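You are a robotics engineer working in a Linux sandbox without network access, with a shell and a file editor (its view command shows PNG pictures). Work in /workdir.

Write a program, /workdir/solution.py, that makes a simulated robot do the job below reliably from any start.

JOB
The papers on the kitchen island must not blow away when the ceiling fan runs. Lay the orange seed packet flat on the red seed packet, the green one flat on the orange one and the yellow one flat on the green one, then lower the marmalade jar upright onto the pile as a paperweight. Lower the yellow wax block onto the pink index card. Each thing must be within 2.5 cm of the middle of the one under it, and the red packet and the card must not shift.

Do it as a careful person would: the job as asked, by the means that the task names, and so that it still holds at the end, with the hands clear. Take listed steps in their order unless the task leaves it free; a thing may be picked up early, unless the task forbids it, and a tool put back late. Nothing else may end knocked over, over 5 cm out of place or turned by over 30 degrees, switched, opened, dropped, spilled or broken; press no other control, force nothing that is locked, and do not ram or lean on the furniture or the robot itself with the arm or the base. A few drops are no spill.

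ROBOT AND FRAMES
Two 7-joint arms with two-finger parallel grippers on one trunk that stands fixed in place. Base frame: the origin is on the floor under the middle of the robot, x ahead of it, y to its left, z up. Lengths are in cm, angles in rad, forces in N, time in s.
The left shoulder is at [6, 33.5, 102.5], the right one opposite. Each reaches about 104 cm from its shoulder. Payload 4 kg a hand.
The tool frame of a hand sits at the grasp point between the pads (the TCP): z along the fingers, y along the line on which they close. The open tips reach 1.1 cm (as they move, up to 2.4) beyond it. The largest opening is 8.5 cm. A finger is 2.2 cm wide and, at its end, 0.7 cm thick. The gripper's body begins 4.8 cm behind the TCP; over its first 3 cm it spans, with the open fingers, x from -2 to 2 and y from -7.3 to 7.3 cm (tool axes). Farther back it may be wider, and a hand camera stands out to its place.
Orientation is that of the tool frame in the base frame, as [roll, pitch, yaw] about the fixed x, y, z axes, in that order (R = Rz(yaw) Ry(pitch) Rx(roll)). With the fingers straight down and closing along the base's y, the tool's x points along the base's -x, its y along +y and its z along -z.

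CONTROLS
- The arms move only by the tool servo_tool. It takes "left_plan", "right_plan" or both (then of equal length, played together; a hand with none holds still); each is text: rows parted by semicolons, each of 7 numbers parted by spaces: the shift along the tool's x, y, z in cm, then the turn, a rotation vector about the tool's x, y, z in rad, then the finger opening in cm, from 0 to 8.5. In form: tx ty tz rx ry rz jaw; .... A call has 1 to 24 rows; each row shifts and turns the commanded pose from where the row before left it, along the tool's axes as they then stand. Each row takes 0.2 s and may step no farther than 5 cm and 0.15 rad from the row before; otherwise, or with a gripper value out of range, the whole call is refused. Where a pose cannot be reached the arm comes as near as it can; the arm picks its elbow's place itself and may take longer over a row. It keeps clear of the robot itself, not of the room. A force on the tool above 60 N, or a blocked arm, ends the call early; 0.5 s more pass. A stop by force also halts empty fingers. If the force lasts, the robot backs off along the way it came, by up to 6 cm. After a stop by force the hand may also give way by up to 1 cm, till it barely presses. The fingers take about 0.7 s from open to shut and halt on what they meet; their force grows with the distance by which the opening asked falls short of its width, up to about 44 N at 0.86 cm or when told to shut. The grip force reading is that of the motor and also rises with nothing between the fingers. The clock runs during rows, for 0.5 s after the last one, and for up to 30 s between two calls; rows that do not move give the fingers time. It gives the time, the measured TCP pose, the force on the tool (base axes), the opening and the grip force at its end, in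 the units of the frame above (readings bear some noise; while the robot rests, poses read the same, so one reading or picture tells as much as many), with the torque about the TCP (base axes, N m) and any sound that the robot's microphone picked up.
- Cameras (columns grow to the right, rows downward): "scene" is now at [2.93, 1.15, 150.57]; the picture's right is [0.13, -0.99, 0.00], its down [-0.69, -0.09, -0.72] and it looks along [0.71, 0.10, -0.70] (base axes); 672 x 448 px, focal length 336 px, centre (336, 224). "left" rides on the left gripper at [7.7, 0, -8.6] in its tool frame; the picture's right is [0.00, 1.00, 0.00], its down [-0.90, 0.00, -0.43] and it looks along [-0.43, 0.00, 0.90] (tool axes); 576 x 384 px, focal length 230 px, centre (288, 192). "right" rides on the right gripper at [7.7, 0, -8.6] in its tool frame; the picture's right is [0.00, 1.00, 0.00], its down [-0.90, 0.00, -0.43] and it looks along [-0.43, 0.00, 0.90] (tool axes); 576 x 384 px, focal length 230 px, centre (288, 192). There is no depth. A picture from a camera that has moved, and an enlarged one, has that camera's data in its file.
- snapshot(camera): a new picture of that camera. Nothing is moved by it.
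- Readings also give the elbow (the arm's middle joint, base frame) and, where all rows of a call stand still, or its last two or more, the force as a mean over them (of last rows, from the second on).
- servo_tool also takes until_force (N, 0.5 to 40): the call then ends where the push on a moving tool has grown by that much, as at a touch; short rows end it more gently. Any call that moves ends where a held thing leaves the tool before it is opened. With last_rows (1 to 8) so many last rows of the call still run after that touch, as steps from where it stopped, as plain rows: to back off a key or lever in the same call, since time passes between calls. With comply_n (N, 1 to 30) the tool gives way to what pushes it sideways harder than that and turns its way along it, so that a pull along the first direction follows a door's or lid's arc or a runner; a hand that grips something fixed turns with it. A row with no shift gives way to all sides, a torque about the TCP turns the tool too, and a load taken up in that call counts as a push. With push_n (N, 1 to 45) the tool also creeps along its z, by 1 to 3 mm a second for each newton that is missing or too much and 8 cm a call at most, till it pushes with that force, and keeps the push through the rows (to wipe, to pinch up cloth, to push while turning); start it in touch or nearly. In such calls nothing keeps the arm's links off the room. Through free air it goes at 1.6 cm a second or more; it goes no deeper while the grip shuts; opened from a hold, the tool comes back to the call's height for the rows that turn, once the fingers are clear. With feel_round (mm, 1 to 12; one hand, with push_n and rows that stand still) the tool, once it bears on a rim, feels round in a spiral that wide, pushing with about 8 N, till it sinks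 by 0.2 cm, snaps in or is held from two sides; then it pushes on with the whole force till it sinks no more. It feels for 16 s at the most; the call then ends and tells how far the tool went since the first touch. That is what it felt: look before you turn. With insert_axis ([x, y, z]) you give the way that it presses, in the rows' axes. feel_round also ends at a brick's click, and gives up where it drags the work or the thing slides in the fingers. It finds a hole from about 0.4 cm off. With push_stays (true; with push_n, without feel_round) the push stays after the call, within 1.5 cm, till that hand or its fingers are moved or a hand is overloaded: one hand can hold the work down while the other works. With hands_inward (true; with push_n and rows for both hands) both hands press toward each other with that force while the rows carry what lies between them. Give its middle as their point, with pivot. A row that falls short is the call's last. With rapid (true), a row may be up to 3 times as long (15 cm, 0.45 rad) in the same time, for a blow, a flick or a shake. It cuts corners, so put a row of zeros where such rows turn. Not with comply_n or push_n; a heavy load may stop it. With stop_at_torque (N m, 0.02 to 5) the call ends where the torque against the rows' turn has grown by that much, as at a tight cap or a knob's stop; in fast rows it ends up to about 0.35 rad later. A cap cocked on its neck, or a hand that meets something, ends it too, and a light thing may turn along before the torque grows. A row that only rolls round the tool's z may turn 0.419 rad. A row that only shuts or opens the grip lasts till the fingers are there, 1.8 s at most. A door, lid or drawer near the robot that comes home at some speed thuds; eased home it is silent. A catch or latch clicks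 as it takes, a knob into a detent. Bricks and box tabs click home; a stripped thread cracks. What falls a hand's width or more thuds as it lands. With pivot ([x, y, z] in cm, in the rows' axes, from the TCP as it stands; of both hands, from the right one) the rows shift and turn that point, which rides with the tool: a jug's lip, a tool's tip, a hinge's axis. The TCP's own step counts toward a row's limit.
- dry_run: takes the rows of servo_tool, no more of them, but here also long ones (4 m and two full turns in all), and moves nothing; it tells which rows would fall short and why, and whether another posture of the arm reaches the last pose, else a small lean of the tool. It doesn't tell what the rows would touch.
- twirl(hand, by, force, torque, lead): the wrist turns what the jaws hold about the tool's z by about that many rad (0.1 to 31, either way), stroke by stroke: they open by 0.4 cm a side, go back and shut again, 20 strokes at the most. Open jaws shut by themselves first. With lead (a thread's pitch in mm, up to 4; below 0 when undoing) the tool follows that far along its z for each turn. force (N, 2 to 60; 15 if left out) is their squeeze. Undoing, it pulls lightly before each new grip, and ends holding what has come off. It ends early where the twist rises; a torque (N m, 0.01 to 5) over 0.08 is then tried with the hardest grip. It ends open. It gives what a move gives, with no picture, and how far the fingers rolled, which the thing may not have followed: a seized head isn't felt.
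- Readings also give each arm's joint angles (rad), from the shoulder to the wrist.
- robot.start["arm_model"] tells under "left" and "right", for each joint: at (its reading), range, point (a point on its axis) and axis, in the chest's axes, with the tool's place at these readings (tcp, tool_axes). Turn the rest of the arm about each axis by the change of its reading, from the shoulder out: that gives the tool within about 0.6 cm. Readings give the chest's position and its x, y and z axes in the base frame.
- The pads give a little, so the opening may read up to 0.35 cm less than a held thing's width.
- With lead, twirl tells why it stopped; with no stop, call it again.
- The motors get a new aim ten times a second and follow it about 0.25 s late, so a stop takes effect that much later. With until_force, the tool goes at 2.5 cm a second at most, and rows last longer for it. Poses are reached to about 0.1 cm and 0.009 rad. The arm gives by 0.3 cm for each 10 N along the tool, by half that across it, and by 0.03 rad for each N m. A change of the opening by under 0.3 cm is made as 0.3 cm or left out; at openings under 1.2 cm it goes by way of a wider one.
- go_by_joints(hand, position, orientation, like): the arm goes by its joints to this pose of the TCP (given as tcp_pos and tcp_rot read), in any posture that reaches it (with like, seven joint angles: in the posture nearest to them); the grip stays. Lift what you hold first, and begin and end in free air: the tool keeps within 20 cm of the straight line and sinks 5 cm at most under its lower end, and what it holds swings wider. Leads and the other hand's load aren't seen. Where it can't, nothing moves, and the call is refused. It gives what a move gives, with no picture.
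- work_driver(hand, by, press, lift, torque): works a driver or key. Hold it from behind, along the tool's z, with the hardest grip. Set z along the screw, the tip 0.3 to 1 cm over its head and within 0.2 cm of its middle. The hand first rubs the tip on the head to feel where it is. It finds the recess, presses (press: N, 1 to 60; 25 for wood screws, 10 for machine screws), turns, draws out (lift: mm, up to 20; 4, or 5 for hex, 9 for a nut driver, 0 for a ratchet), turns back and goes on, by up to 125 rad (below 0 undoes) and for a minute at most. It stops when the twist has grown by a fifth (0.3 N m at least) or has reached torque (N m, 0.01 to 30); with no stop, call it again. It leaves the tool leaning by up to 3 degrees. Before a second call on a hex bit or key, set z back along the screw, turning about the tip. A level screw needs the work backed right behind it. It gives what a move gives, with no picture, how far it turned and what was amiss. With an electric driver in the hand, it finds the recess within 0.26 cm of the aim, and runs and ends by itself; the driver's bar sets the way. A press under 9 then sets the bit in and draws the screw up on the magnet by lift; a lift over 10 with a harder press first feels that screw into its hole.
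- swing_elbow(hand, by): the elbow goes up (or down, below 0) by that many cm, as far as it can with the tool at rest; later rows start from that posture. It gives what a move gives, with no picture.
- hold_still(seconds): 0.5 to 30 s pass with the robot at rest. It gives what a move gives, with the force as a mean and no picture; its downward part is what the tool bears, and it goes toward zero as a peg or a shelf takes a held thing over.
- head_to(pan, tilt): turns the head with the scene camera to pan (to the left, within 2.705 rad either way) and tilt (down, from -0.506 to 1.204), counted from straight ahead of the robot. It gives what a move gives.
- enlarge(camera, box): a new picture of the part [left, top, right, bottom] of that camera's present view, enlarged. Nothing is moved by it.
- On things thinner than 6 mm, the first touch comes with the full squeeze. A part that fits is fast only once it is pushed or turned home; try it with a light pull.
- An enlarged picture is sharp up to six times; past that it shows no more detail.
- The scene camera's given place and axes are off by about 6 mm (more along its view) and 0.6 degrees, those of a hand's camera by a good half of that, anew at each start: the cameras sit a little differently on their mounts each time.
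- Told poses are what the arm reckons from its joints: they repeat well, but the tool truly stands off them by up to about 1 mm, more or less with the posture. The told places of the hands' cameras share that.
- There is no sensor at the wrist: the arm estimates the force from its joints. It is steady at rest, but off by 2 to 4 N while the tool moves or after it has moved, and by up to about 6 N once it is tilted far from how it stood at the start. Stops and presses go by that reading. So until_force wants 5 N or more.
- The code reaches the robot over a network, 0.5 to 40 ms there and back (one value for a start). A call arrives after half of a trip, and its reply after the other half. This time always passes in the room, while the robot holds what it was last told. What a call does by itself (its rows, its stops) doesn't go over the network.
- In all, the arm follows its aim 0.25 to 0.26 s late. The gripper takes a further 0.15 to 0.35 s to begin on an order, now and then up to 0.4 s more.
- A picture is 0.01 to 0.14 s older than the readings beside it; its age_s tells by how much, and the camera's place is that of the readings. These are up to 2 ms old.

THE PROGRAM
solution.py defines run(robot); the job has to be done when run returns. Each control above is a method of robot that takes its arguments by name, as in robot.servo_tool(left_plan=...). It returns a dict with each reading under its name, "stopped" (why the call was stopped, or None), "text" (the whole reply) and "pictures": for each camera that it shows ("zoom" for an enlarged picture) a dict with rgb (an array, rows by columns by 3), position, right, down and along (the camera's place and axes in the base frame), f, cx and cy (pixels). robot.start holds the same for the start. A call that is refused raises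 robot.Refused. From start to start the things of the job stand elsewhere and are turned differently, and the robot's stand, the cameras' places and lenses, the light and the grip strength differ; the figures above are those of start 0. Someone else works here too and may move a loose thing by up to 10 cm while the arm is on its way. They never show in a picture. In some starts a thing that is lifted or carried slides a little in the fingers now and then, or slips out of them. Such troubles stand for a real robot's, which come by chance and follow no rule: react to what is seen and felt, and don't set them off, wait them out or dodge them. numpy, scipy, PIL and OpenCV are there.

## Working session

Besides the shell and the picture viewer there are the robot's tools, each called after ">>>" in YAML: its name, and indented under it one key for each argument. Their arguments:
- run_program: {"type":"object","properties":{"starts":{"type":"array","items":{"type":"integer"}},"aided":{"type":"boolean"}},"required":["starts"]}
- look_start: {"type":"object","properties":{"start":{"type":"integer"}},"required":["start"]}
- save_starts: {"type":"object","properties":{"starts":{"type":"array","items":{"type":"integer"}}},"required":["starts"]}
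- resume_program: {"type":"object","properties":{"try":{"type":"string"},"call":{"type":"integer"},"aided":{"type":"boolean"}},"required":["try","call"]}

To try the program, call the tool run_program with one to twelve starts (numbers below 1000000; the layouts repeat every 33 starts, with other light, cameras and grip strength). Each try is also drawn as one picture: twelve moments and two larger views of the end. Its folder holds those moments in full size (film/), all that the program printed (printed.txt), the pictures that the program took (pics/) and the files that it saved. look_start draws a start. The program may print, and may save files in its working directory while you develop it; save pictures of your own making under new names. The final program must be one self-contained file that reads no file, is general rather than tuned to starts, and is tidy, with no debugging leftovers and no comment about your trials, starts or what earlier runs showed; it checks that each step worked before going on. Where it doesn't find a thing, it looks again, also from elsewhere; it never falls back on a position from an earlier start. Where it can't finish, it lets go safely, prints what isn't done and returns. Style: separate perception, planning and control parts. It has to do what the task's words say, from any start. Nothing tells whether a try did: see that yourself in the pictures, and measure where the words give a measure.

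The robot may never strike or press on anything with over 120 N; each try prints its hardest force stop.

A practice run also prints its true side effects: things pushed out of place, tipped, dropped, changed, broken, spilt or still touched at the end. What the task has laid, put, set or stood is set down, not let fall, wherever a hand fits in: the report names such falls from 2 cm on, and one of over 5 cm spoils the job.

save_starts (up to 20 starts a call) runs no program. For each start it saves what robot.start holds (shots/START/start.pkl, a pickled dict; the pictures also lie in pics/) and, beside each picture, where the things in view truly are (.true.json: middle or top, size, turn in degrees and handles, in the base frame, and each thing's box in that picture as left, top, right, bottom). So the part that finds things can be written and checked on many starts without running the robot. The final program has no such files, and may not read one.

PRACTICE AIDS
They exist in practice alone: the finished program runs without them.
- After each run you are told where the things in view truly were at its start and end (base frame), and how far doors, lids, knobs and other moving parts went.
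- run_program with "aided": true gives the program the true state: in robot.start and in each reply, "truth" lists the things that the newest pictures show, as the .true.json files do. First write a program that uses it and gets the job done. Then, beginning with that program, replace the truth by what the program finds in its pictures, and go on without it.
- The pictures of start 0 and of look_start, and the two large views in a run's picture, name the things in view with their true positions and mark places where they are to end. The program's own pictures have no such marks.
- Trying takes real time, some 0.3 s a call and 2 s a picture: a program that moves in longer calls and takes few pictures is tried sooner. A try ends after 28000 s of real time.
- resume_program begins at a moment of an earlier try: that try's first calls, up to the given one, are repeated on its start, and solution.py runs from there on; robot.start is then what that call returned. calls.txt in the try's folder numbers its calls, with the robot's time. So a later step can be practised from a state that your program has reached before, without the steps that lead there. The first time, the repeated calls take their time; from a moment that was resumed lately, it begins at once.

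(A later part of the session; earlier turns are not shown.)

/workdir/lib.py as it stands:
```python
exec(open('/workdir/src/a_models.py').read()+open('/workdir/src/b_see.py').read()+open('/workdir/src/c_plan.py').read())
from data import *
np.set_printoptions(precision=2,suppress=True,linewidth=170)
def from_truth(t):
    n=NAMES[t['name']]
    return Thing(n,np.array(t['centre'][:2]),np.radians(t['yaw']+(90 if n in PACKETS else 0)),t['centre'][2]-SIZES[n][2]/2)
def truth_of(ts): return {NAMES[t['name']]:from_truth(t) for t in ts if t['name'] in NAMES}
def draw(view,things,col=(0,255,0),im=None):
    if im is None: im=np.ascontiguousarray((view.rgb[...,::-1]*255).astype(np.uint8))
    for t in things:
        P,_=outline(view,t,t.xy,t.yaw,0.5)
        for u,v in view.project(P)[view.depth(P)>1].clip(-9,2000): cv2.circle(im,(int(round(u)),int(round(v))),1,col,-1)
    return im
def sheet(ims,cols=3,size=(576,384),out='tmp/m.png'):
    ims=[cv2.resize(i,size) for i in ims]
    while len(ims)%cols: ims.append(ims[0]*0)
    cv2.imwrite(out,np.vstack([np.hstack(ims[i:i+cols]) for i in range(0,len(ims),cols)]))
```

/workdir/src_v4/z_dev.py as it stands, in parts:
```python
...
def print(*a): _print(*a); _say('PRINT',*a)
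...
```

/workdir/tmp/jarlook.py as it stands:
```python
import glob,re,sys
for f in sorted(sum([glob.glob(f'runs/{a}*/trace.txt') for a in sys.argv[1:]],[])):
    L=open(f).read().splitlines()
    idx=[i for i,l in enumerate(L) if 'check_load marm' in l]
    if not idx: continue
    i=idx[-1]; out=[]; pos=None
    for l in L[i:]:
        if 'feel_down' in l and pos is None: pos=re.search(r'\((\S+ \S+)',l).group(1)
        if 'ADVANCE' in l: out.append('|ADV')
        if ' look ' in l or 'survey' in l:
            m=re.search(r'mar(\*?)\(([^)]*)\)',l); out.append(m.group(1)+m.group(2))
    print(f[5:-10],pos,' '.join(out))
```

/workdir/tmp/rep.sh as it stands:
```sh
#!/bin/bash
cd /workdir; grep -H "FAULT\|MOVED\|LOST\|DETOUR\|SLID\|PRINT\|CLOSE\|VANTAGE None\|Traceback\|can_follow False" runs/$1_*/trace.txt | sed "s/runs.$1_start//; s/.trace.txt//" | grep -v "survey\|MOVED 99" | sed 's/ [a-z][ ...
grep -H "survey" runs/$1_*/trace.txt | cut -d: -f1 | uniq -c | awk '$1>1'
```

```bash
cd /workdir; cp src/*.py src_v4/; tmp/rep.sh 030; python3 tmp/jarlook.py 030; python3 - <<'E'
import pickle,glob,numpy as np
for d in sorted(glob.glob('/workdir/runs/030*')):
    L=pickle.load(open(d+'/log.pkl','rb')); c=L[-1]['world']['corners']; print(d[-9:],c[0],c[2]-c[0],len(L))
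E
grep -n -B8 -A14 "no free grip" runs/030_start2103/trace.txt | cut -c1-180
```

```text
1002:  61.7 PRINT Setback: the orange packet slipped out of the fingers
1002: 124.0 PRINT Setback: the green packet slipped out of the fingers
1002: 127.5 look #23 l gre*(0.2) MOVED 6.6 [68.67  6.84] z0.0
1002: 185.3 look #33 r yel*(0.2) MOVED 1.3 [ 49.32 -16.49] z3.4 
1002: 199.8 look #35 r yel*(0.2) MOVED 1.2 [ 50.52 -12.76] z1.2
1002: 213.5 PRINT Setback: the marmalade jar slid down in the fingers
1010: 139.3 CLOSE 1.3 yellow packet (78.05 -25.86 1.31 h0 t15)
1010: 140.2 CLOSE 1.2 yellow packet (78.05 -25.86 3.51 h0 t15)
1049: 102.7 PRINT Setback: the green packet slipped out of the fingers
1049: 106.0 look #18 l gre*(0.2) MOVED 4.8 [73.96 28.61] z0.0
1068:  47.3 look #10 r ora*(0.1) MOVED 8.4 [50.34  5.17] z-0.0 
1068: 102.2 PRINT Setback: the green packet slipped out of the fingers
2005:  74.5 VANTAGE None
2013:  32.6 look #9 l ora*(0.2) MOVED 2.7 [57.99 21.37] z0.0 
2013: 123.6 PRINT Setback: the green packet slipped out of the fingers
2013: 126.6 look #22 l gre*(0.2) MOVED 3.3 [81.68 12.84] z0.0
2013: 179.6 PRINT Setback: the yellow packet slipped out of the fingers
2013: 287.8 PRINT Setback: the wax block slipped out of the fingers
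2031:  75.3 PRINT Setback: the orange packet slipped out of the fingers
2031:  78.9 look #16 l ora*(0.2) MOVED 2.1 [56.4  33.81] z0.0
2031: 156.1 PRINT Setback: the yellow packet slipped out of the fingers
2031: 159.4 look #32 l yel*(0.2) MOVED 3.3 [72.98 -2.66] z0.0
2031: 263.0 PRINT Setback: the wax block slipped out of the fingers
2031: 267.6 look #48 r wax*(0.2) MOVED 6.6 [73.1  -5.62] z0.0
2069: 140.5 PRINT Setback: the yellow packet slipped out of the fingers
2069: 143.5 look #24 r yel*(0.2) MOVED 3.2 [53.3  -2.51] z1.2
2103: 103.2 look #20 l yel*(0.1) MOVED 7.0 [75.56 11.74] z-0.0 
2103: 103.2 PRINT Setback: there is no free grip on the yellow packet
2103: 103.2 DETOUR ('marmalade jar', Goal(xy=array([72., 26.]), z=np.float64(87.98107693278371), yaw=None))
2106:  47.1 look #11 l ora*(0.1) MOVED 5.2 [64.11 21.04] z0.0 
2106:  63.4 PRINT Setback: the orange packet slipped out of the fingers
2106:  67.4 look #14 l ora*(0.2) MOVED 1.4 [60.5   6.54] z0.4
2106: 114.6 PRINT Setback: the green packet slipped out of the fingers
2106: 118.1 look #24 l gre*(0.2) MOVED 4.3 [68.16 20.15] z0.0
2106: 133.5 PRINT Setback: the green packet slipped out of the fingers
2106: 137.3 look #28 l gre*(0.2) MOVED 1.9 [64.68 13.76] z0.0
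2106: 152.8 PRINT Setback: the green packet slipped out of the fingers
2106: 157.0 look #32 l gre*(0.2) MOVED 2.4 [62.87  8.94] z0.8
2106: 299.7 PRINT Setback: the wax block slipped out of the fingers
2106: 304.1 look #55 r wax*(0.2) MOVED 4.4 [ 64.27 -18.48] z0.0
      2 runs/030_start2013/trace.txt
      2 runs/030_start2031/trace.txt
      2 runs/030_start2106/trace.txt
      2 runs/030_start225/trace.txt
030_start1002 50.56 -12.63 *0.3 |ADV 0.3 0.3 0.3 0.3 0.3 0.3 *0.3
030_start1010 68.71 1.59 *0.3 |ADV 0.3 0.3 0.3 0.3 0.3 *0.3 *0.3
030_start1049 57.21 6.53 *0.3 |ADV 0.3 0.3 0.3 0.3 0.3 0.3 *0.3
030_start1068 50.55 -12.06 *0.3 |ADV 0.3 0.3 0.3 0.3 0.3 0.3 *0.3
030_start2005 35.58 8.29 1.0 *0.3 |ADV 0.3 0.3 0.3 0.3 0.3 0.3 1.0 *0.3
030_start2013 82.56 -1.23 *0.3 |ADV 0.3 0.3 0.3 |ADV 0.3 0.3 0.3 0.3 0.3 0.3 *0.3
030_start2031 58.12 22.88 *0.3 |ADV 0.3 0.3 0.3 0.3 |ADV 0.3 0.3 0.3 0.3 0.3 *0.4 *0.3
030_start2069 52.89 4.38 *0.3 |ADV *0.3 0.3 0.3 0.3 0.3 0.3 *0.3
030_start2103 53.32 26.97 *0.3 |ADV *0.4 0.4 0.4 0.4 0.4 0.4 0.4 *0.3
030_start2106 57.31 -1.38 *0.3 |ADV *0.3 0.3 0.3 *0.4 |ADV *0.4 0.4 0.4 0.4 0.4 0.4 *0.3
030_start2114 59.21 40.50 *0.3 |ADV *0.3 0.3 0.3 0.3 0.3 0.3 0.3 *0.2
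030_start225 57.00 -0.98 *0.3 |ADV *0.3 0.3 0.3 0.3 0.3 0.3 *0.3
start1002 [ 38. -53.] [45. 74.] 52
start1010 [ 51. -38.] [44. 76.] 40
start1049 [ 38. -39.] [44. 75.] 44
start1068 [ 39. -54.] [44. 75.] 45
start2005 [ 27. -37.] [46. 76.] 41
start2013 [ 50. -32.] [45. 76.] 55
start2031 [ 40. -25.] [44. 76.] 56
start2069 [ 39. -27.] [45. 66.] 44
start2103 [ 39. -25.] [44. 75.] 45
start2106 [ 47. -43.] [46. 77.] 63
start2114 [ 45. -21.] [45. 77.] 39
_start225 [ 48. -42.] [45. 76.] 42
67-  96.2 glide 1 l (53.34 26.93 4.38 h-10 t15) err [-0.11  0.05 -0.03] F [-1.0, 1.7, -2.1] w 8.50 g 0 
68-  97.7 glide 1 l (49.45 27.47 17.98 h-8 t9) err [-0.1   0.03 -0.04] F [-0.7, -0.2, -1.1] w 8.50 g 0 
69-  97.7 look #18 l mar(0.2) wax(0.5) ind*(0.4) red(0.2) yel(0.4) ora(0.2) gre*(0.2)
70-  97.7 ADVANCE yellow packet | ora 0.15 z0.4 gre 0.16 z0.8 yel 32.67 z0.0 | [77.35  5.17] [53.14 27.1 ]
71- 100.8 jump l (68.99 8.49 17.98 h-22 t25) err [-0.03 -0.03 -0.03] F [0.4, 0.2, -0.2] w 8.50 g 0
72- 100.8 look #19 l mar*(0.3) wax*(0.2) ind*(0.3) red(0.2) yel*(0.2) ora(0.2) gre(0.2)
73- 103.2 glide 1 l (76.18 4.97 3.64 h0 t20) err [-0.07 -0.04 -0.05] F [-1.7, 0.9, 0.7] w 8.47 g 0 
74- 103.2 look #20 l mar(0.3) wax*(0.2) ind(0.3) red(0.2) yel*(0.1) MOVED 7.0 [75.56 11.74] z-0.0 ora(0.2) gre(0.2)
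75: 103.2 PRINT Setback: there is no free grip on the yellow packet
76- 103.2 ADVANCE yellow packet | ora 0.15 z0.4 gre 0.16 z0.8 yel 27.18 z0.0 | [75.56 11.74] [53.14 27.1 ]
77- 103.2 DETOUR ('marmalade jar', Goal(xy=array([72., 26.]), z=np.float64(87.98107693278371), yaw=None))
78- 105.4 glide 1 l (67.84 8.36 17.98 h-22 t25) err [0.01 0.02 0.05] F [-0.1, 0.9, 0.2] w 8.50 g 0 
79- 107.5 jump l (63.62 22.44 17.98 h-11 t23) err [ 0.04 -0.07 -0.06] F [0.6, 1.4, 0.6] w 8.50 g 0
80- 107.5 look #21 l mar*(0.2) wax*(0.4) ind*(0.3) red(0.2) yel*(0.3) ora(0.2) gre*(0.3)
81- 110.0 glide 1 l (71.82 20.85 12.61 h-15 t10) err [-0.01  0.01 -0.03] F [-1.7, -0.4, -0.1] w 8.50 g 0 
82- 110.0 look #22 l mar*(0.1) wax(0.4) ind*(0.4) red(0.2) yel*(0.2) ora(0.2) gre*(0.3)
83- 110.0 can_follow True 
84- 110.0 line_up marmalade jar (71.84 20.77 6.48 h-15 t10) cost 0.4 level 6.5
85- 111.1 glide 1 l (71.84 20.77 12.61 h-15 t10) err [ 0.01 -0.   -0.01] F [-0.9, -0.6, 0.2] w 8.50 g 0 
86- 114.8 feel_down False low 6.48 l (71.84 20.77 6.48 h-15 t10) err [-0.03  0.02 -0.06] F [0.0, 3.1, 0.3] w 8.47 g 0
87- 117.2 set_jaws 5.0 l (71.84 20.77 6.48 h-15 t10) err [-0.03  0.03 -0.06] F [-0.1, 3.3, 0.3] w 6.47 g 22
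88- 118.5 glide 3 l (71.84 20.77 8.68 h-15 t10) err [-0.03  0.05 -0.1 ] F [-1.2, 1.9, -3.7] w 6.47 g 22 
89- 118.5 look #23 l mar(0.5) wax(0.4) ind(0.4) red(0.2) yel*(0.1) ora(0.2) gre(0.3)
```

```bash
cd /workdir && ls && wc -l src/* && cat build.sh && cat src/a_models.py src/b_see.py
```

```text
build.sh
data.py
explib.py
lib.py
mont.py
offplan.py
pics
runs
shots
solution.py
src
src_old
src_v2
src_v3
src_v4
start0
summ.py
tmp
  267 src/a_models.py
  410 src/b_see.py
   29 src/b_truth.py
  395 src/c_plan.py
  138 src/d_control.py
  493 src/e_job.py
   82 src/z_dev.py
 1814 total
#!/bin/bash
# usage: build.sh truth|dev|final
cd /workdir
case $1 in
 truth) cat src/a_models.py src/b_truth.py src/c_plan.py src/d_control.py src/e_job.py src/z_dev.py > solution.py;;
 dev) cat src/a_models.py src/b_see.py src/c_plan.py src/d_control.py src/e_job.py src/z_dev.py > solution.py;;
 final) cat src/a_models.py src/b_see.py src/c_plan.py src/d_control.py src/e_job.py > solution.py;;
esac
python3 -c "import solution" && wc -l solution.py
"""Pile four seed packets under a marmalade jar and weigh an index card down with a wax block.

Parts: models (things, hand, arm), perception, planning, control, and the job that ties them
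together. Lengths are in cm and angles in rad, in the base frame unless said otherwise.
"""
from collections import Counter
from contextlib import suppress
from dataclasses import dataclass, field, replace
from functools import lru_cache
from itertools import product

import cv2
import numpy as np
from scipy import ndimage
from scipy.spatial.transform import Rotation

# ======================================================================================
# Models
# ======================================================================================

RED, ORANGE, GREEN, YELLOW = "red packet", "orange packet", "green packet", "yellow packet"
JAR, BLOCK, CARD = "marmalade jar", "wax block", "index card"
PACKETS = (RED, ORANGE, GREEN, YELLOW)
STEPS = ((ORANGE, RED), (GREEN, ORANGE), (YELLOW, GREEN), (JAR, YELLOW), (BLOCK, CARD))

SIZES = {JAR: (6.8, 6.8, 9.5), BLOCK: (8.0, 5.6, 2.6), CARD: (12.7, 7.6, 0.2),
         **{name: (11.0, 7.5, 0.4) for name in PACKETS}}
LID_RADIUS, LID_HEIGHT = 2.95, 1.4
WORKTOP_HEIGHT = 88.0  # nominal: the height in use is felt with the fingers

SIDES = {"left": 1, "right": -1}
UPPER_ARM, FOREARM, WRIST_TO_TCP = 42.07, 31.43, 30.95
WIDE_OPEN = 8.5
PAD_HALF_WIDTH, PAD_THICKNESS = 1.1, 0.7
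HAND_CAMERA = np.array([7.7, 0.0, -8.6])  # its place in the tool frame

# A hand's pose is an array of x, y, z, heading and tilt. The heading is the compass direction of
# the camera's side; the tilt leans the fingers that way. The jaws always close level.
Z, HEADING, TILT = 2, 3, 4


def wrap(angle, period=2 * np.pi):
    return (angle + period / 2) % period - period / 2


def turned(xy, angle):
    """Plane vectors turned about the vertical; shapes broadcast."""
    xy = np.asarray(xy, float)
    cos, sin = np.cos(angle), np.sin(angle)
    return np.stack([cos * xy[..., 0] - sin * xy[..., 1], sin * xy[..., 0] + cos * xy[..., 1]], -1)


def at_height(xy, z):
    xy = np.asarray(xy, float)
    return np.concatenate([xy, np.broadcast_to(z, xy.shape[:-1])[..., None]], -1)


def raised(pose, by):
    return pose + np.array([0, 0, by, 0, 0])


def shifted(pose, xy):
    return pose + np.append(xy, [0, 0, 0])


def tool_axes(poses):
    """Rotation matrices whose columns are the tool's x, y and z."""
    ch, sh = np.cos(poses[..., HEADING]), np.sin(poses[..., HEADING])
    ct, st = np.cos(poses[..., TILT]), np.sin(poses[..., TILT])
    return np.stack([np.stack([ct * ch, ct * sh, st], -1), np.stack([sh, -ch, 0 * ch], -1),
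                     np.stack([st * ch, st * sh, -ct], -1)], -1)


def subdivide(path, step, turn):
    """Poses along a polyline, the first included, at most `step` and `turn` apart."""
    poses = [path[0]]
    for a, b in zip(path, path[1:]):
        count = max(np.linalg.norm((b - a)[:3]) / step, np.linalg.norm((b - a)[3:]) / turn)
        poses.extend(np.linspace(a, b, int(np.ceil(count - 1e-9)) + 1)[1:])
    return np.array(poses)


@dataclass(eq=False)
class Thing:
    name: str
    xy: np.ndarray
    yaw: float  # direction of the long side
    z: float  # of the underside
    doubt: float = 0.5  # how far off the place may be; infinite once the thing was missed there

    @property
    def size(self):
        return np.array(SIZES[self.name])

    @property
    def top(self):
        return self.z + self.size[2]

    @property
    def flat(self):
        return self.size[2] < 1.0

    @property
    def lost(self):
        return np.isinf(self.doubt)

    def gap(self, points):
        """Level distance of points from the footprint, negative inside it."""
        offset = points[..., :2] - self.xy
        if self.name == JAR:
            return np.hypot(offset[..., 0], offset[..., 1]) - self.size[0] / 2
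        excess = np.abs(turned(offset, -self.yaw)) - self.size[:2] / 2
        along, across = excess[..., 0], excess[..., 1]
        outside = np.hypot(np.maximum(along, 0), np.maximum(across, 0))
        return outside + np.minimum(np.maximum(along, across), 0)

    def footprint(self, inset=0.0):
        return self.xy + turned(rim_of(self.name)[0] * (1 - 2 * inset / self.size[:2]), self.yaw)


@lru_cache(None)
def rim_of(name, spacing=0.5):
    """Points round a thing's footprint and their outward normals, in its own axes."""
    length, width, _ = SIZES[name]
    if name == JAR:
        normals = turned([1, 0], np.arange(0, 2 * np.pi, 2 * spacing / length))
        return normals * length / 2, normals
    corners = np.array([[1, -1], [1, 1], [-1, 1], [-1, -1], [1, -1]]) * [length / 2, width / 2]
    points, normals = [], []
    for k, (a, b) in enumerate(zip(corners, corners[1:])):
        count = round(np.linalg.norm(b - a) / spacing)
        points.extend(a + np.outer((np.arange(count) + 0.5) / count, b - a))
        normals.extend([turned([1, 0], k * np.pi / 2)] * count)
    return np.array(points), np.array(normals)


@dataclass
class World:
    top: float = WORKTOP_HEIGHT
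    corners: np.ndarray = None  # of the island's top, counter-clockwise
    things: dict = field(default_factory=dict)  # by name; what was laid down last comes last

    def others(self, name):
        return [thing for thing in self.things.values() if thing.name != name]

    def level_under(self, thing):
        """The height on which a thing would come to lie."""
        return max((other.top for other in self.others(thing.name) if other.flat and not other.lost
                    and other.gap(thing.footprint(0.6)).min() < 0), default=self.top)

    def lying_on(self, name):
        """The things that were laid down after a thing and overlap it, the uppermost first."""
        things = list(self.things.values())
        thing = self.things[name]
        return [other for other in things[:things.index(thing):-1]
                if not other.lost and thing.flat and thing.gap(other.footprint(0.6)).min() < 0]

    def lay(self, thing):
        self.things.pop(thing.name, None)
        self.things[thing.name] = replace(thing, z=self.level_under(thing))

    def settle(self, held=None):
        """Let each thing but the held one rest on what lay there before it."""
        resting = replace(self, things={})
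        for thing in self.others(held):
            resting.lay(thing)
        self.things.update(resting.things)

    def with_thing(self, thing):
        return replace(self, things={**self.things, thing.name: thing})

    def without(self, *names):
        return replace(self, things={k: v for k, v in self.things.items() if k not in names})

    def inset(self, points):
        """How far inside the island's edge points lie."""
        edges = np.roll(self.corners, -1, 0) - self.corners
        inward = turned(edges, np.pi / 2) / np.linalg.norm(edges, axis=1, keepdims=True)
        return ((points[..., None, :2] - self.corners) * inward).sum(-1).min(-1)

    def places(self, spacing):
        """A grid of points over the island."""
        ticks = (np.arange(low, high, spacing)
                 for low, high in zip(self.corners.min(0), self.corners.max(0)))
        grid = np.stack(np.meshgrid(*ticks), -1).reshape(-1, 2)
        return grid[self.inset(grid) > 0]


@dataclass
class Load:
    """A thing in the hand, placed relative to the TCP in level axes along the heading."""
    name: str
    offset: np.ndarray
    turn: float
    drop: float  # from the TCP down to the thing's underside

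    @classmethod
    def of(cls, thing, pose):
        drop = max(pose[Z] - thing.z, tip_drop(thing.size[1], pose[TILT]))
        return cls(thing.name, turned(thing.xy - pose[:2], -pose[HEADING]),
                   thing.yaw - pose[HEADING], drop)

    def thing_at(self, pose):
        return Thing(self.name, pose[:2] + turned(self.offset, pose[HEADING]),
                     pose[HEADING] + self.turn, pose[Z] - self.drop)

    def underside(self, poses):
        rim = self.offset + turned(rim_of(self.name)[0], self.turn)
        return at_height(poses[:, None, :2] + turned(rim, poses[:, None, HEADING]),
                         poses[:, None, Z] - self.drop)


def tip_reach(opening):
    """How far the fingertips stand beyond the TCP."""
    return np.interp(opening, [0, 5.0, 7.0, 7.5, 8.5], [2.36, 2.04, 1.6, 1.42, 1.05])


def tip_drop(opening, tilt):
    """How far the fingertips' lowest edge lies under the TCP."""
    return tip_reach(opening) * np.cos(tilt) + PAD_HALF_WIDTH * np.abs(np.sin(tilt))


def box_points(spans, spacing):
    """Points over the faces of a box given by its x, y and z spans."""
    ticks = [np.linspace(a, b, int(np.ceil(abs(b - a) / spacing)) + 1) for a, b in spans]
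    grid = np.array(list(product(*ticks)))
    return grid[np.isclose(grid[:, :, None], np.array(spans)).any((1, 2))]


@lru_cache(None)
def hand_points(opening):
    """Points over the hand, in the tool frame."""
    half, tip = opening / 2, tip_reach(opening)
    finger = np.vstack([
        box_points([(-PAD_HALF_WIDTH, PAD_HALF_WIDTH), (half, half + PAD_THICKNESS),
                    (tip - 0.7, tip)], 0.75),
        box_points([(-1.1, 1.1), (half, half + 1.45), (tip - 4.4, tip - 0.7)], 1.3),
        box_points([(-1.9, 1.9), (half, max(half + 3.3, 6.6)), (-9.6, tip - 4.5)], 2.0)])
    body = [box_points(spans, 2.6) for spans in (
        [(-2.0, 2.0), (-3.9, 3.9), (-10.0, -4.8)],  # palm
        [(-3.8, 3.8), (-3.8, 3.8), (-20.0, -10.0)],  # wrist
        [(-5.5, -3.0), (-1.7, 1.7), (-12.4, -8.4)],  # connector
        [(5.0, 10.1), (-2.2, 2.2), (-12.0, -8.2)],  # camera
        [(3.8, 8.1), (-4.6, 4.6), (-17.3, -13.4)])]  # wrist housing
    return np.vstack([finger, finger * [1, -1, 1], *body])


def shoulder_of(side):
    return np.array([6.0, 33.5 * SIDES[side], 102.5])


def arm_posture(side, poses):
    """Shoulder-to-wrist distance, and the joint angles of the posture with the elbow on top."""
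    fingers = tool_axes(poses)[..., 2]
    wrist = poses[..., :3] - WRIST_TO_TCP * fingers - shoulder_of(side)
    span = np.linalg.norm(wrist, axis=-1)
    azimuth = np.arctan2(wrist[..., 1], wrist[..., 0])
    bend = (span ** 2 - UPPER_ARM ** 2 - FOREARM ** 2) / (2 * UPPER_ARM * FOREARM)
    elbow = np.arccos(np.clip(bend, -1, 1))
    lift = np.arccos(wrist[..., 2] / span) - np.arctan2(FOREARM * np.sin(elbow),
                                                        UPPER_ARM + FOREARM * np.cos(elbow))
    level = np.sin(lift + elbow)
    forearm = np.stack([level * np.cos(azimuth), level * np.sin(azimuth), np.cos(lift + elbow)], -1)
    pitch = np.arccos(np.clip((forearm * fingers).sum(-1), -1, 1))
    sign, zero = SIDES[side], 0 * span
    roll = sign * (azimuth - poses[..., HEADING])
    return span, np.stack([-sign * azimuth, lift, zero, elbow, zero, pitch, roll], -1)


# ======================================================================================
# Perception
# ======================================================================================

WOOD = np.array([0.80, 0.64, 0.54])  # pictures are balanced so that the island has this colour
# Middle hue and its spread in degrees, least saturation and least chroma, after balancing.
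PAINTS = {RED: (4, 9, 0.28, 0.22), ORANGE: (29, 8, 0.39, 0.33), GREEN: (115, 45, 0.14, 0.07),
          YELLOW: (49, 13, 0.3, 0.26), BLOCK: (49, 13, 0.3, 0.26), JAR: (49, 13, 0.28, 0.24),
          CARD: (-28, 20, 0.12, 0.11)}
BRIGHT_RED = 0.9  # the red channel of the light paints, which overexposure cuts off first
FINGERTIP = np.array([0.8, WIDE_OPEN / 2, 0.95])  # its corner in a hand's picture, tool frame
FINE_DOUBT, ROUGH_DOUBT = 0.006, 0.025  # error per cm of distance, with and without calibration
SEARCH_RADIUS = 14.0
MID_REACH = np.array([60.0, 0.0])  # what both hands reach well; the island's colour is read there


def ramp(value, middle, half_width):
    return np.clip(0.5 + (value - middle) / (2 * half_width), 0, 1)


def disc(radius):
    return cv2.getStructuringElement(cv2.MORPH_ELLIPSE, (2 * radius + 1,) * 2)


def smoothed(picture, sigma):
    return cv2.GaussianBlur(picture["rgb"].astype(np.float32) / 255, (0, 0), sigma)


def hue_saturation_value(rgb):
    return cv2.split(cv2.cvtColor(rgb.astype(np.float32), cv2.COLOR_RGB2HSV))


def wood_like(rgb, slack=1.0):
    hue, saturation, value = hue_saturation_value(rgb)
    return (np.abs(wrap(hue - 23, 360)) < 11 * slack) & (value > 0.3) \
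        & (np.abs(saturation - 0.35) < 0.17 * slack)


def balancing_gains(samples):
    """Factors for red, green and blue that give the wood among some pixels the colour WOOD."""
    gains = np.ones(3)
    for slack in (1.8, 1.0, 0.7):
        wood = samples[wood_like(samples[None] * gains, slack)[0]] if len(samples) else []
        if len(wood) > 100:
            gains = WOOD / np.median(wood, 0)
    return gains


class Camera:
    """The geometry of one picture."""

    def __init__(self, picture):
        self.eye = np.array(picture["position"], float)
        self.axes = np.array([picture[axis] for axis in ("right", "down", "along")], float)
        self.focal, self.centre = picture["f"], np.array([picture["cx"], picture["cy"]]) - 0.5
        self.shape = picture["rgb"].shape[:2]
        self.pixels = np.stack(np.meshgrid(np.arange(self.shape[1]), np.arange(self.shape[0])), -1)

    def depth(self, points):
        return (points - self.eye) @ self.axes[2]

    def project(self, points):
        local = (points - self.eye) @ self.axes.T
        return self.centre + self.focal * local[..., :2] / np.maximum(local[..., 2:], 1e-3)

    def rays(self, pixels):
        return at_height((pixels - self.centre) / self.focal, 1.0) @ self.axes

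    def on_level(self, pixels, z):
        rays = self.rays(pixels)
        return (self.eye + rays * (z - self.eye[2]) / np.minimum(rays[..., 2:], -1e-3))[..., :2]

    def sample(self, image, points):
        """An image's values where points show; NaN outside the picture."""
        columns, rows = np.moveaxis(self.project(points), -1, 0)
        return ndimage.map_coordinates(image, [rows, columns], order=1, cval=np.nan)

    def silhouette(self, thing):
        rim = thing.footprint()
        points = np.vstack([at_height(rim, z) for z in np.linspace(thing.z, thing.top, 6)])
< truncated lines 386-411 >
...8))
        self.shade = np.where(cv2.dilate(self.hand, disc(3)), np.nan, rgb.mean(2) + 0.05)

    def error_at(self, thing):
        """How far off a place read from this picture may be, at a thing."""
        sight = at_height(thing.xy, thing.top) - self.eye
        return self.doubt * (sight @ sight) / -sight[2]

    def evidence(self, name, others):
        """How much each pixel has a thing's colour, from 0 to 1; NaN where it cannot be told."""
        hue, spread, saturation, chroma = PAINTS[name]
        miss = wrap(hue - self.hue, 360)
        if name != RED:
            miss -= np.clip(miss, np.minimum(self.hue_leeway, 0), np.maximum(self.hue_leeway, 0))
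        paint = np.minimum.reduce([ramp(-np.abs(miss), -spread, 2.5),
                                   ramp(self.saturation, saturation, 0.04),
                                   ramp(self.saturation * self.value, chroma, 0.04)])
        paint = cv2.morphologyEx(paint, cv2.MORPH_CLOSE, disc(3))  # fills the printed lines
        paint[cv2.dilate(self.hand, disc(2)) > 0] = np.nan
        for other in others:
            paint[self.silhouette(other)] = np.nan
        return paint


def fullest_rectangle(values):
    """The bounds of the rows and of the columns between which an array's sum is greatest."""
    sums = np.pad(values.cumsum(0).cumsum(1), ((1, 0), (1, 0)))
    strips = (sums[:, None] - sums) * np.tri(len(sums))[..., None]
    totals = strips - np.minimum.accumulate(strips, axis=2)
    last, first, right = np.unravel_index(np.argmax(totals), totals.shape)
    return (first, last), (np.argmin(strips[last, first, :right + 1]), right)


def find_island(picture, top):
    """The corners of the island's top: the rectangle of reddish tan that stands out best."""
    xs, ys = np.arange(0.0, 130.0), np.arange(-110.0, 110.0)
    grid = np.stack(np.meshgrid(xs, ys, indexing="ij"), -1)
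    camera, rgb = Camera(picture), smoothed(picture, 1.2)
    plan = np.nan_to_num(np.dstack([camera.sample(channel, at_height(grid, top))
                                    for channel in cv2.split(rgb)]))
    plan *= balancing_gains(plan[np.linalg.norm(grid - MID_REACH, axis=-1) < 20.0])
    redness = np.log((plan[..., 0] + 0.01) / (plan[..., 1] + 0.01))
    best, best_contrast, band = None, 0.4, 8
    for least in np.arange(0.08, 0.21, 0.02):
        tan = wood_like(plan) & (redness > least)
        (near, far), (right, left) = fullest_rectangle(tan - 0.5)
        inner = tan[near:far, right:left]
        outer = np.pad(tan, band)[near:far + 2 * band, right:left + 2 * band]
        contrast = inner.sum() / max(inner.size, 1500) \
            - (outer.sum() - inner.sum()) / (outer.size - inner.size)
        if contrast > best_contrast:
            best = grid[[near, far - 1, far - 1, near], [right, right, left - 1, left - 1]]
            best_contrast = contrast
    return best


def mount_error(view, tcp, axes):
    """How far a hand's camera sits from its told place, in tool axes, going by the open fingertips.

    None where a fingertip does not stand out from what lies behind it.
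    """
    corners = tcp + FINGERTIP * [[1, -1, 1], [1, 1, 1]] @ axes.T
    hand, window, tips = view.pixels[view.hand > 0], 0.12 * view.focal, []
    for expected, inward in zip(view.project(corners), (1, -1)):
        near = hand[np.abs(hand - expected).max(1) < window]
        if len(near) == 0:
            return None
        lead = near @ [inward, -1]
        tips.append(near[lead >= lead.max() - 1].mean(0))
        if np.abs(tips[-1] - expected).max() > 0.75 * window:
            return None
    if abs(tips[0][1] - tips[1][1]) > 3.0:
        return None
    rays = view.rays(np.array(tips))
    eye = (corners - rays * WIDE_OPEN / np.linalg.norm(rays[0] - rays[1])).mean(0)
    return (eye - view.eye) @ axes


@dataclass
class Sighting:
    thing: Thing
    shown: float  # share of the outline that is in plain view
    match: float  # share of that which the picture bears out

    def meets(self, shown, match):
        return self.shown > shown and self.match > match

    @property
    def merit(self):
        return self.match + 0.3 * self.shown


def outline(camera, thing, xy, yaw, spacing):
    """Points and normals round a thing, or the jar's lid, as seen at one or many poses."""
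    rim, normals = rim_of(thing.name, spacing)
    low = thing.z
    if thing.name == JAR:
        rim, low = normals * LID_RADIUS, thing.top - LID_HEIGHT
    yaw = np.asarray(yaw)[..., None]
    rim, normals = xy[..., None, :] + turned(rim, yaw), turned(normals, yaw)
    near_side = ((camera.eye[:2] - rim) * normals).sum(-1) > 0
    return at_height(rim, np.where(near_side, low, thing.top)), at_height(normals, 0.0)


def find_edges(view, evidence, points, normals, reach):
    """For each normal: how far along it the colour ends (or NaN), and whether it is in view."""
    steps = np.linspace(-reach, reach, 25)
    profiles = view.sample(evidence, points[:, None] + steps[:, None] * normals[:, None])
    known = np.isfinite(profiles)
    last = np.argmax(np.cumsum(np.where(known, profiles - 0.5, 0), 1), 1).clip(0, len(steps) - 2)
    inner, outer = (profiles[np.arange(len(points)), k] for k in (last, last + 1))
    share = (inner - 0.5) / np.where((inner > 0.5) & (outer <= 0.5), inner - outer, np.nan)
    return steps[last] + share * (steps[1] - steps[0]), known[:, 6:19].all(1)


def likeness(view, evidence, thing):
    """How well a thing's top looks the part: its colour, and print on a packet but not on wax."""
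    def on_top(image, points):
        return view.sample(image, at_height(thing.xy + turned(points, thing.yaw), thing.top))

    rim, normals = rim_of(thing.name, 1.0)
    border = on_top(evidence, normals * (LID_RADIUS - 0.5) if thing.name == JAR
                    else rim * (1 - 2.0 / thing.size[:2]))
    score = min(np.nanmean(border) / 0.85, 1.0) if np.isfinite(border).any() else 1.0
    middle = np.meshgrid(*(np.arange(-0.28 * side, 0.29 * side, 0.4) for side in thing.size[:2]))
    shades = on_top(view.shade + 0 * evidence, np.stack(middle, -1))
    changes = np.abs(np.diff(shades, axis=0)) / shades[1:]
    if thing.name in (YELLOW, BLOCK) and np.isfinite(changes).mean() > 0.5:
        printed = ramp(np.nanmean(changes), 0.028, 0.014)
        score *= 1 - 0.3 * (printed if thing.name == BLOCK else 1 - printed) ** 2
    return score


def fit(view, evidence, guess):
    """Draw a thing's outline onto the nearby edges of its colour."""
    thing, swell = replace(guess), 0.0
    tolerance = 0.15 + 1.5 * np.linalg.norm(at_height(thing.xy, thing.top) - view.eye) / view.focal
    stiffness = np.diag([0.3, 0.3, 5.0, 8.0])
    for reach in (1.5, 1.5, 1.1, 0.8, 0.8, 0.8):
        points, normals = outline(view, thing, thing.xy, thing.yaw, 0.5)
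        misses, shown = find_edges(view, evidence, points + swell * normals, normals, reach)
        levers = (turned(points[:, :2] - thing.xy, np.pi / 2) * normals[:, :2]).sum(1)
        found = np.isfinite(misses)
        slopes = np.column_stack([normals[:, :2], levers, np.ones(len(levers))])[found]
        step = np.zeros(4)
        for scale in np.array([2.0, 1.0, 0.5, 0.5]) * tolerance * reach:
            weighted = slopes.T / (1 + ((misses[found] - slopes @ step) / scale) ** 2)
            step = np.linalg.solve(weighted @ slopes + stiffness,
                                   weighted @ misses[found] - stiffness[3] * swell)
        thing.xy, thing.yaw = thing.xy + step[:2], thing.yaw + step[2]
        swell = np.clip(swell + step[3], -tolerance, tolerance)
    match = (np.abs(misses[shown]) < tolerance).sum() / max(shown.sum(), 1)
    weakest = np.linalg.eigvalsh(normals[shown, :2].T @ normals[shown, :2])[0] / len(shown)
    share = min(shown.mean(), 4 * weakest)  # edges that all run one way do not fix a place
    thing.doubt = view.error_at(thing) / max(share * match, 0.1)
    return Sighting(thing, share, match * likeness(view, evidence, thing))


def search(view, evidence, guess, places):
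    """Sightings of a thing at the few places that suit it best."""
    nearby = turned([1.8, 0], np.arange(6) * np.pi / 3)
    painted = np.nan_to_num(view.sample(evidence, at_height(places[:, None] + nearby, guess.top)))
    places = places[painted.mean(1) > 0.2]
    yaws = [0.0] if guess.name == JAR else np.radians(np.arange(0, 180, 12))
    xy, yaw = np.repeat(places, len(yaws), 0), np.tile(yaws, len(places))
    points, normals = outline(view, guess, xy, yaw, 1.4)
    inner, outer = (np.nan_to_num(view.sample(evidence, points + side * normals) - 0.5).mean(1)
                    for side in (-1.0, 0.8))
    scores, sightings = inner - outer, []
    while len(sightings) < 4 and scores.max(initial=0) > 0.25:
        best = np.argmax(scores)
        sightings.append(fit(view, evidence, replace(guess, xy=xy[best], yaw=yaw[best])))
        scores[np.linalg.norm(xy - xy[best], axis=1) < 3.0] = 0
    return sightings


def obstructions(thing, world):
    """The things that may hide a thing or be mistaken for it."""
    return [other for other in world.others(thing.name) if not other.lost
            and (other.top > thing.top + 0.25 or PAINTS[other.name][0] == PAINTS[thing.name][0])]


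def note(world, sighting):
    """Take a sighting over, unless the thing's place is known better and it has not moved."""
    new, old = sighting.thing, world.things.get(sighting.thing.name)
    if old is None or new.doubt < max(old.doubt, 0.45) \
            or np.linalg.norm(new.xy - old.xy) > 2.5 * new.doubt:
        world.things[new.name] = new


def absent(view, evidence, thing):
    """Whether a fair part of a thing's top should show in a picture, and lacks its colour."""
    inset = 0.5 + view.error_at(thing)
    if thing.name == JAR or 2 * inset > thing.size[1] - 2.0:
        return False
    grid = np.stack(np.meshgrid(*(np.arange(inset - half, half - inset, 0.5)
                                  for half in thing.size[:2] / 2)), -1)
    paint = view.sample(evidence, at_height(thing.xy + turned(grid, thing.yaw), thing.top))
    return np.isfinite(paint).sum() * 0.5 ** 2 > 7.0 and np.nanmean(paint) < 0.1


def follow_things(world, view):
    """Check each thing at its known place, top down.

    Returns the names of those that are there and of those that plainly are not.
    """
    seen, missing = set(), set()
    for thing in sorted(world.things.values(), key=lambda thing: -thing.top):
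        if thing.top < view.eye[2] - 4.0:
            evidence = view.evidence(thing.name, obstructions(thing, world.without(*missing)))
            sighting = fit(view, evidence, thing)
            if sighting.meets(0.3, 0.8):
                note(world, sighting)
                seen.add(thing.name)
            elif absent(view, evidence, thing) \
                    or (sighting.shown > 0.5 and likeness(view, evidence, thing) < 0.4):
                missing.add(thing.name)
    return seen, missing


def find_things(world, view, names, missing=()):
    """Search for things, taking the clearest first. Returns the names of those found."""
    def sightings(name):
        thing = world.things.get(name) or Thing(name, np.zeros(2), 0.0, world.top, np.inf)
        if thing.top > view.eye[2] - 4.0:
            return
        places = world.places(0.8)
        gone = thing.lost or name in missing
        if not gone:
            places = places[np.linalg.norm(places - thing.xy, axis=1) < SEARCH_RADIUS]
        evidence = view.evidence(name, obstructions(thing, world))
        for sighting in search(view, evidence, thing, places):
            stayed = np.linalg.norm(sighting.thing.xy - thing.xy) < 2.5
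            if sighting.meets(0.45, 0.62 if stayed or gone else 0.8) \
                    or (thing.flat and sighting.meets(0.3, 0.87)):
                yield sighting

    found = set()
    while True:
        options = [sighting for name in sorted(names - found) for sighting in sightings(name)]
        if not options:
            return found
        best = max(options, key=lambda sighting: sighting.merit)
        note(world, best)
        found.add(best.thing.name)


class Eyes:
    """Keeps the world up to date from the cameras."""

    def __init__(self, link, world):
        self.link, self.world = link, world
        self.mount_errors = {side: [] for side in SIDES}

    def calibrated(self, side):
        return bool(self.mount_errors[side])

    def look(self, arm, held=None):
        """Look with a hand's camera. Returns the names of the things seen."""
        view = View(self.link.picture(arm.side), self.world, ROUGH_DOUBT)
        tcp, axes = arm.measured_frame()
        error = mount_error(view, tcp, axes) if arm.opening == WIDE_OPEN else None
        if error is not None:
            self.mount_errors[arm.side].append(error)
        if self.calibrated(arm.side):
            view.eye += axes @ np.median(self.mount_errors[arm.side], 0)
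            view.doubt = FINE_DOUBT
        seen, missing = follow_things(self.world, view)
        found = find_things(self.world, view, set(SIZES) - seen, missing)
        self.world.settle(held)
        if found:  # what has moved may now lie at another height, and hide other things
            seen, missing = follow_things(self.world, view)
        for name in missing - found:
            self.world.things[name].doubt = np.inf
        self.world.settle(held)
        return seen | found

    def map_island(self):
        """Find the island and turn the head to it. Returns whether it was found."""
        for pan in (0.0, 0.6, -0.6):
            self.link.call("head_to", pan=pan, tilt=0.8)
            picture = self.link.picture("scene")
            corners = find_island(picture, self.world.top)
            if corners is not None:
                sight = at_height(corners.mean(0), self.world.top) - picture["position"]
                self.link.call("head_to", pan=float(np.arctan2(sight[1], sight[0])),
                               tilt=float(np.arctan2(-sight[2], np.hypot(*sight[:2]))))
                centred = find_island(self.link.picture("scene"), self.world.top)
                self.world.corners = corners if centred is None else centred
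                return True
        return False

    def survey(self, names):
        """Find roughly where things are with the head's camera."""
        camera = Camera(self.link.picture("scene"))
        pixels = camera.project(np.vstack([at_height(self.world.corners, self.world.top + rise)
                                           for rise in (-4.0, 12.0)]))
        box = np.clip([pixels.min(0), pixels.max(0)], 0, camera.shape[::-1]).ravel()
        fresh = replace(self.world, things={})
        view = View(self.link.picture("scene", box), fresh, ROUGH_DOUBT)
        found = find_things(fresh, view, set(SIZES))
        self.world.things.update({name: fresh.things[name] for name in names if name in found})
        self.world.settle()
```

```bash
cd /workdir && cat tmp/isl5.py tmp/isl6.py; cat tmp/isl4.py; python3 tmp/isl6.py 030_start2069:1:0,0,0; python3 tmp/isl5.py 030_start2069:1:0,0,0
```

```text
import sys; sys.path.insert(0,'.')
from lib import *
ims=[]
for s in sys.argv[1:]:
    d,k,c=s.split(':'); a,b,v=eval(c)
    L=pickle.load(open(f'runs/{d}/log.pkl','rb')); e=L[int(k)]; rgb=cv2.imdecode(e['png'],1); cam=Camera(dict(e['pic'],rgb=rgb))
    w=np.median(rgb[World(88.,find_island(dict(e["pic"],rgb=rgb),88.)).inset(cam.on_level(cam.pixels,88.))>2],0)/255
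    if a or b or v:
        t=np.exp([.27+a,0,-.22-b]); t=t/t[0]*(v or min(w[0],.85)); rgb=np.clip(rgb*(t/w),0,255).astype(np.uint8)
    c=find_island(dict(e['pic'],rgb=rgb),88.); im=np.ascontiguousarray(rgb[...,::-1])
    for cc,col in ((L[-1]['world']['corners'],(0,255,0)),(c,(255,0,0))):
        if cc is not None: cv2.polylines(im,[cam.project(at_height(cc,88.)).round().astype(np.int32)],True,col,1)
    cv2.putText(im,s,(3,14),0,0.5,(0,0,255),1); ims.append(im); print(s,c if c is None else c.ravel())
sheet(ims,3,(560,374))
import sys; sys.path.insert(0,'.')
from lib import *
for s in sys.argv[1:]:
    d,k,c=s.split(':'); a,b,v=eval(c)
    L=pickle.load(open(f'runs/{d}/log.pkl','rb')); e=L[int(k)]; rgb=cv2.imdecode(e['png'],1); cam=Camera(dict(e['pic'],rgb=rgb))
    w=np.median(rgb[World(88.,find_island(dict(e["pic"],rgb=rgb),88.)).inset(cam.on_level(cam.pixels,88.))>2],0)/255
    if a or b or v:
        t=np.exp([.27+a,0,-.22-b]); t=t/t[0]*(v or min(w[0],.85)); rgb=np.clip(rgb*(t/w),0,255).astype(np.uint8)
    picture=dict(e['pic'],rgb=rgb); top=88.
    xs, ys = np.arange(0.0, 130.0), np.arange(-110.0, 110.0)
    grid = np.stack(np.meshgrid(xs, ys, indexing="ij"), -1)
    camera, rgb = Camera(picture), smoothed(picture, 1.2)
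    plan = np.nan_to_num(np.dstack([camera.sample(channel, at_height(grid, top)) for channel in cv2.split(rgb)]))
    plan *= balancing_gains(plan[np.linalg.norm(grid - MID_REACH, axis=-1) < 20.0])
    redness = np.log((plan[..., 0] + 0.01) / (plan[..., 1] + 0.01)); band=8
    for bias in (.5,.35):
      o=[]
      for least in np.arange(0.04, 0.21, 0.02):
        tan = wood_like(plan) & (redness > least)
        (near, far), (right, left) = fullest_rectangle(tan - bias)
        inner = tan[near:far, right:left]
        outer = np.pad(tan, band)[near:far + 2 * band, right:left + 2 * band]
        o.append('%dx%d %.2f-%.2f'%(*inner.shape,inner.mean(),(outer.sum() - inner.sum()) / (outer.size - inner.size)))
      print(s[4:],bias,' | '.join(o))
import sys; sys.path.insert(0,'.')
from lib import *
from multiprocessing import Pool
CASTS=[(0,0,0),(-.17,0,0),(.17,0,0),(0,-.14,0),(0,.2,0),(-.15,-.17,0),(.15,.17,0),(-.13,.13,0),(.1,-.1,0),(0,0,.45),(0,0,1.0),(-.08,-.08,1.0),(.1,.1,1.05)]
def one(d):
    L=pickle.load(open(d+'/log.pkl','rb')); out=[]
    e=L[1]; rgb=cv2.imdecode(e['png'],1); cam=Camera(dict(e['pic'],rgb=rgb))
    ref=find_island(dict(e['pic'],rgb=rgb),88.)
    w=np.median(rgb[World(88.,ref).inset(cam.on_level(cam.pixels,88.))>2],0)/255
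    for a,b,v in CASTS:
        if a or b or v:
            t=np.exp([.27+a,0,-.22-b]); t=t/t[0]*(v or min(w[0],.85)); im=np.clip(rgb*(t/w),0,255).astype(np.uint8)
        else: im=rgb
        c=find_island(dict(e['pic'],rgb=im),88.)
        out.append(99 if c is None else np.abs(c-ref).max())
    return out,ref[2]-ref[0]
D=sorted(sum((glob.glob(p) for p in sys.argv[1:]),[]))
O=Pool(2).map(one,D); R=np.array([o[0] for o in O]); S=np.array([o[1] for o in O])
print('size',np.percentile(S,[0,10,50,90,100],axis=0).T)
for k,c in enumerate(CASTS): print(c,'bad',(R[:,k]>3).sum(),np.percentile(R[:,k],[50,90,100]),[D[i][5:] for i in np.argsort(-R[:,k])[:3] if R[i,k]>3])
start2069:1:0,0,0 0.5 46x67 0.83-0.12 | 46x67 0.83-0.12 | 46x67 0.83-0.12 | 46x67 0.83-0.11 | 46x67 0.83-0.11 | 46x67 0.83-0.11 | 46x67 0.82-0.09 | 44x62 0.79-0.10 | 30x51 0.77-0.21
start2069:1:0,0,0 0.35 48x75 0.78-0.02 | 48x75 0.78-0.02 | 48x75 0.78-0.02 | 48x75 0.78-0.02 | 48x75 0.78-0.02 | 48x75 0.77-0.01 | 48x75 0.75-0.01 | 46x62 0.77-0.07 | 37x62 0.65-0.11
030_start2069:1:0,0,0 [ 39. -27.  84. -27.  84.  39.  39.  39.]
```

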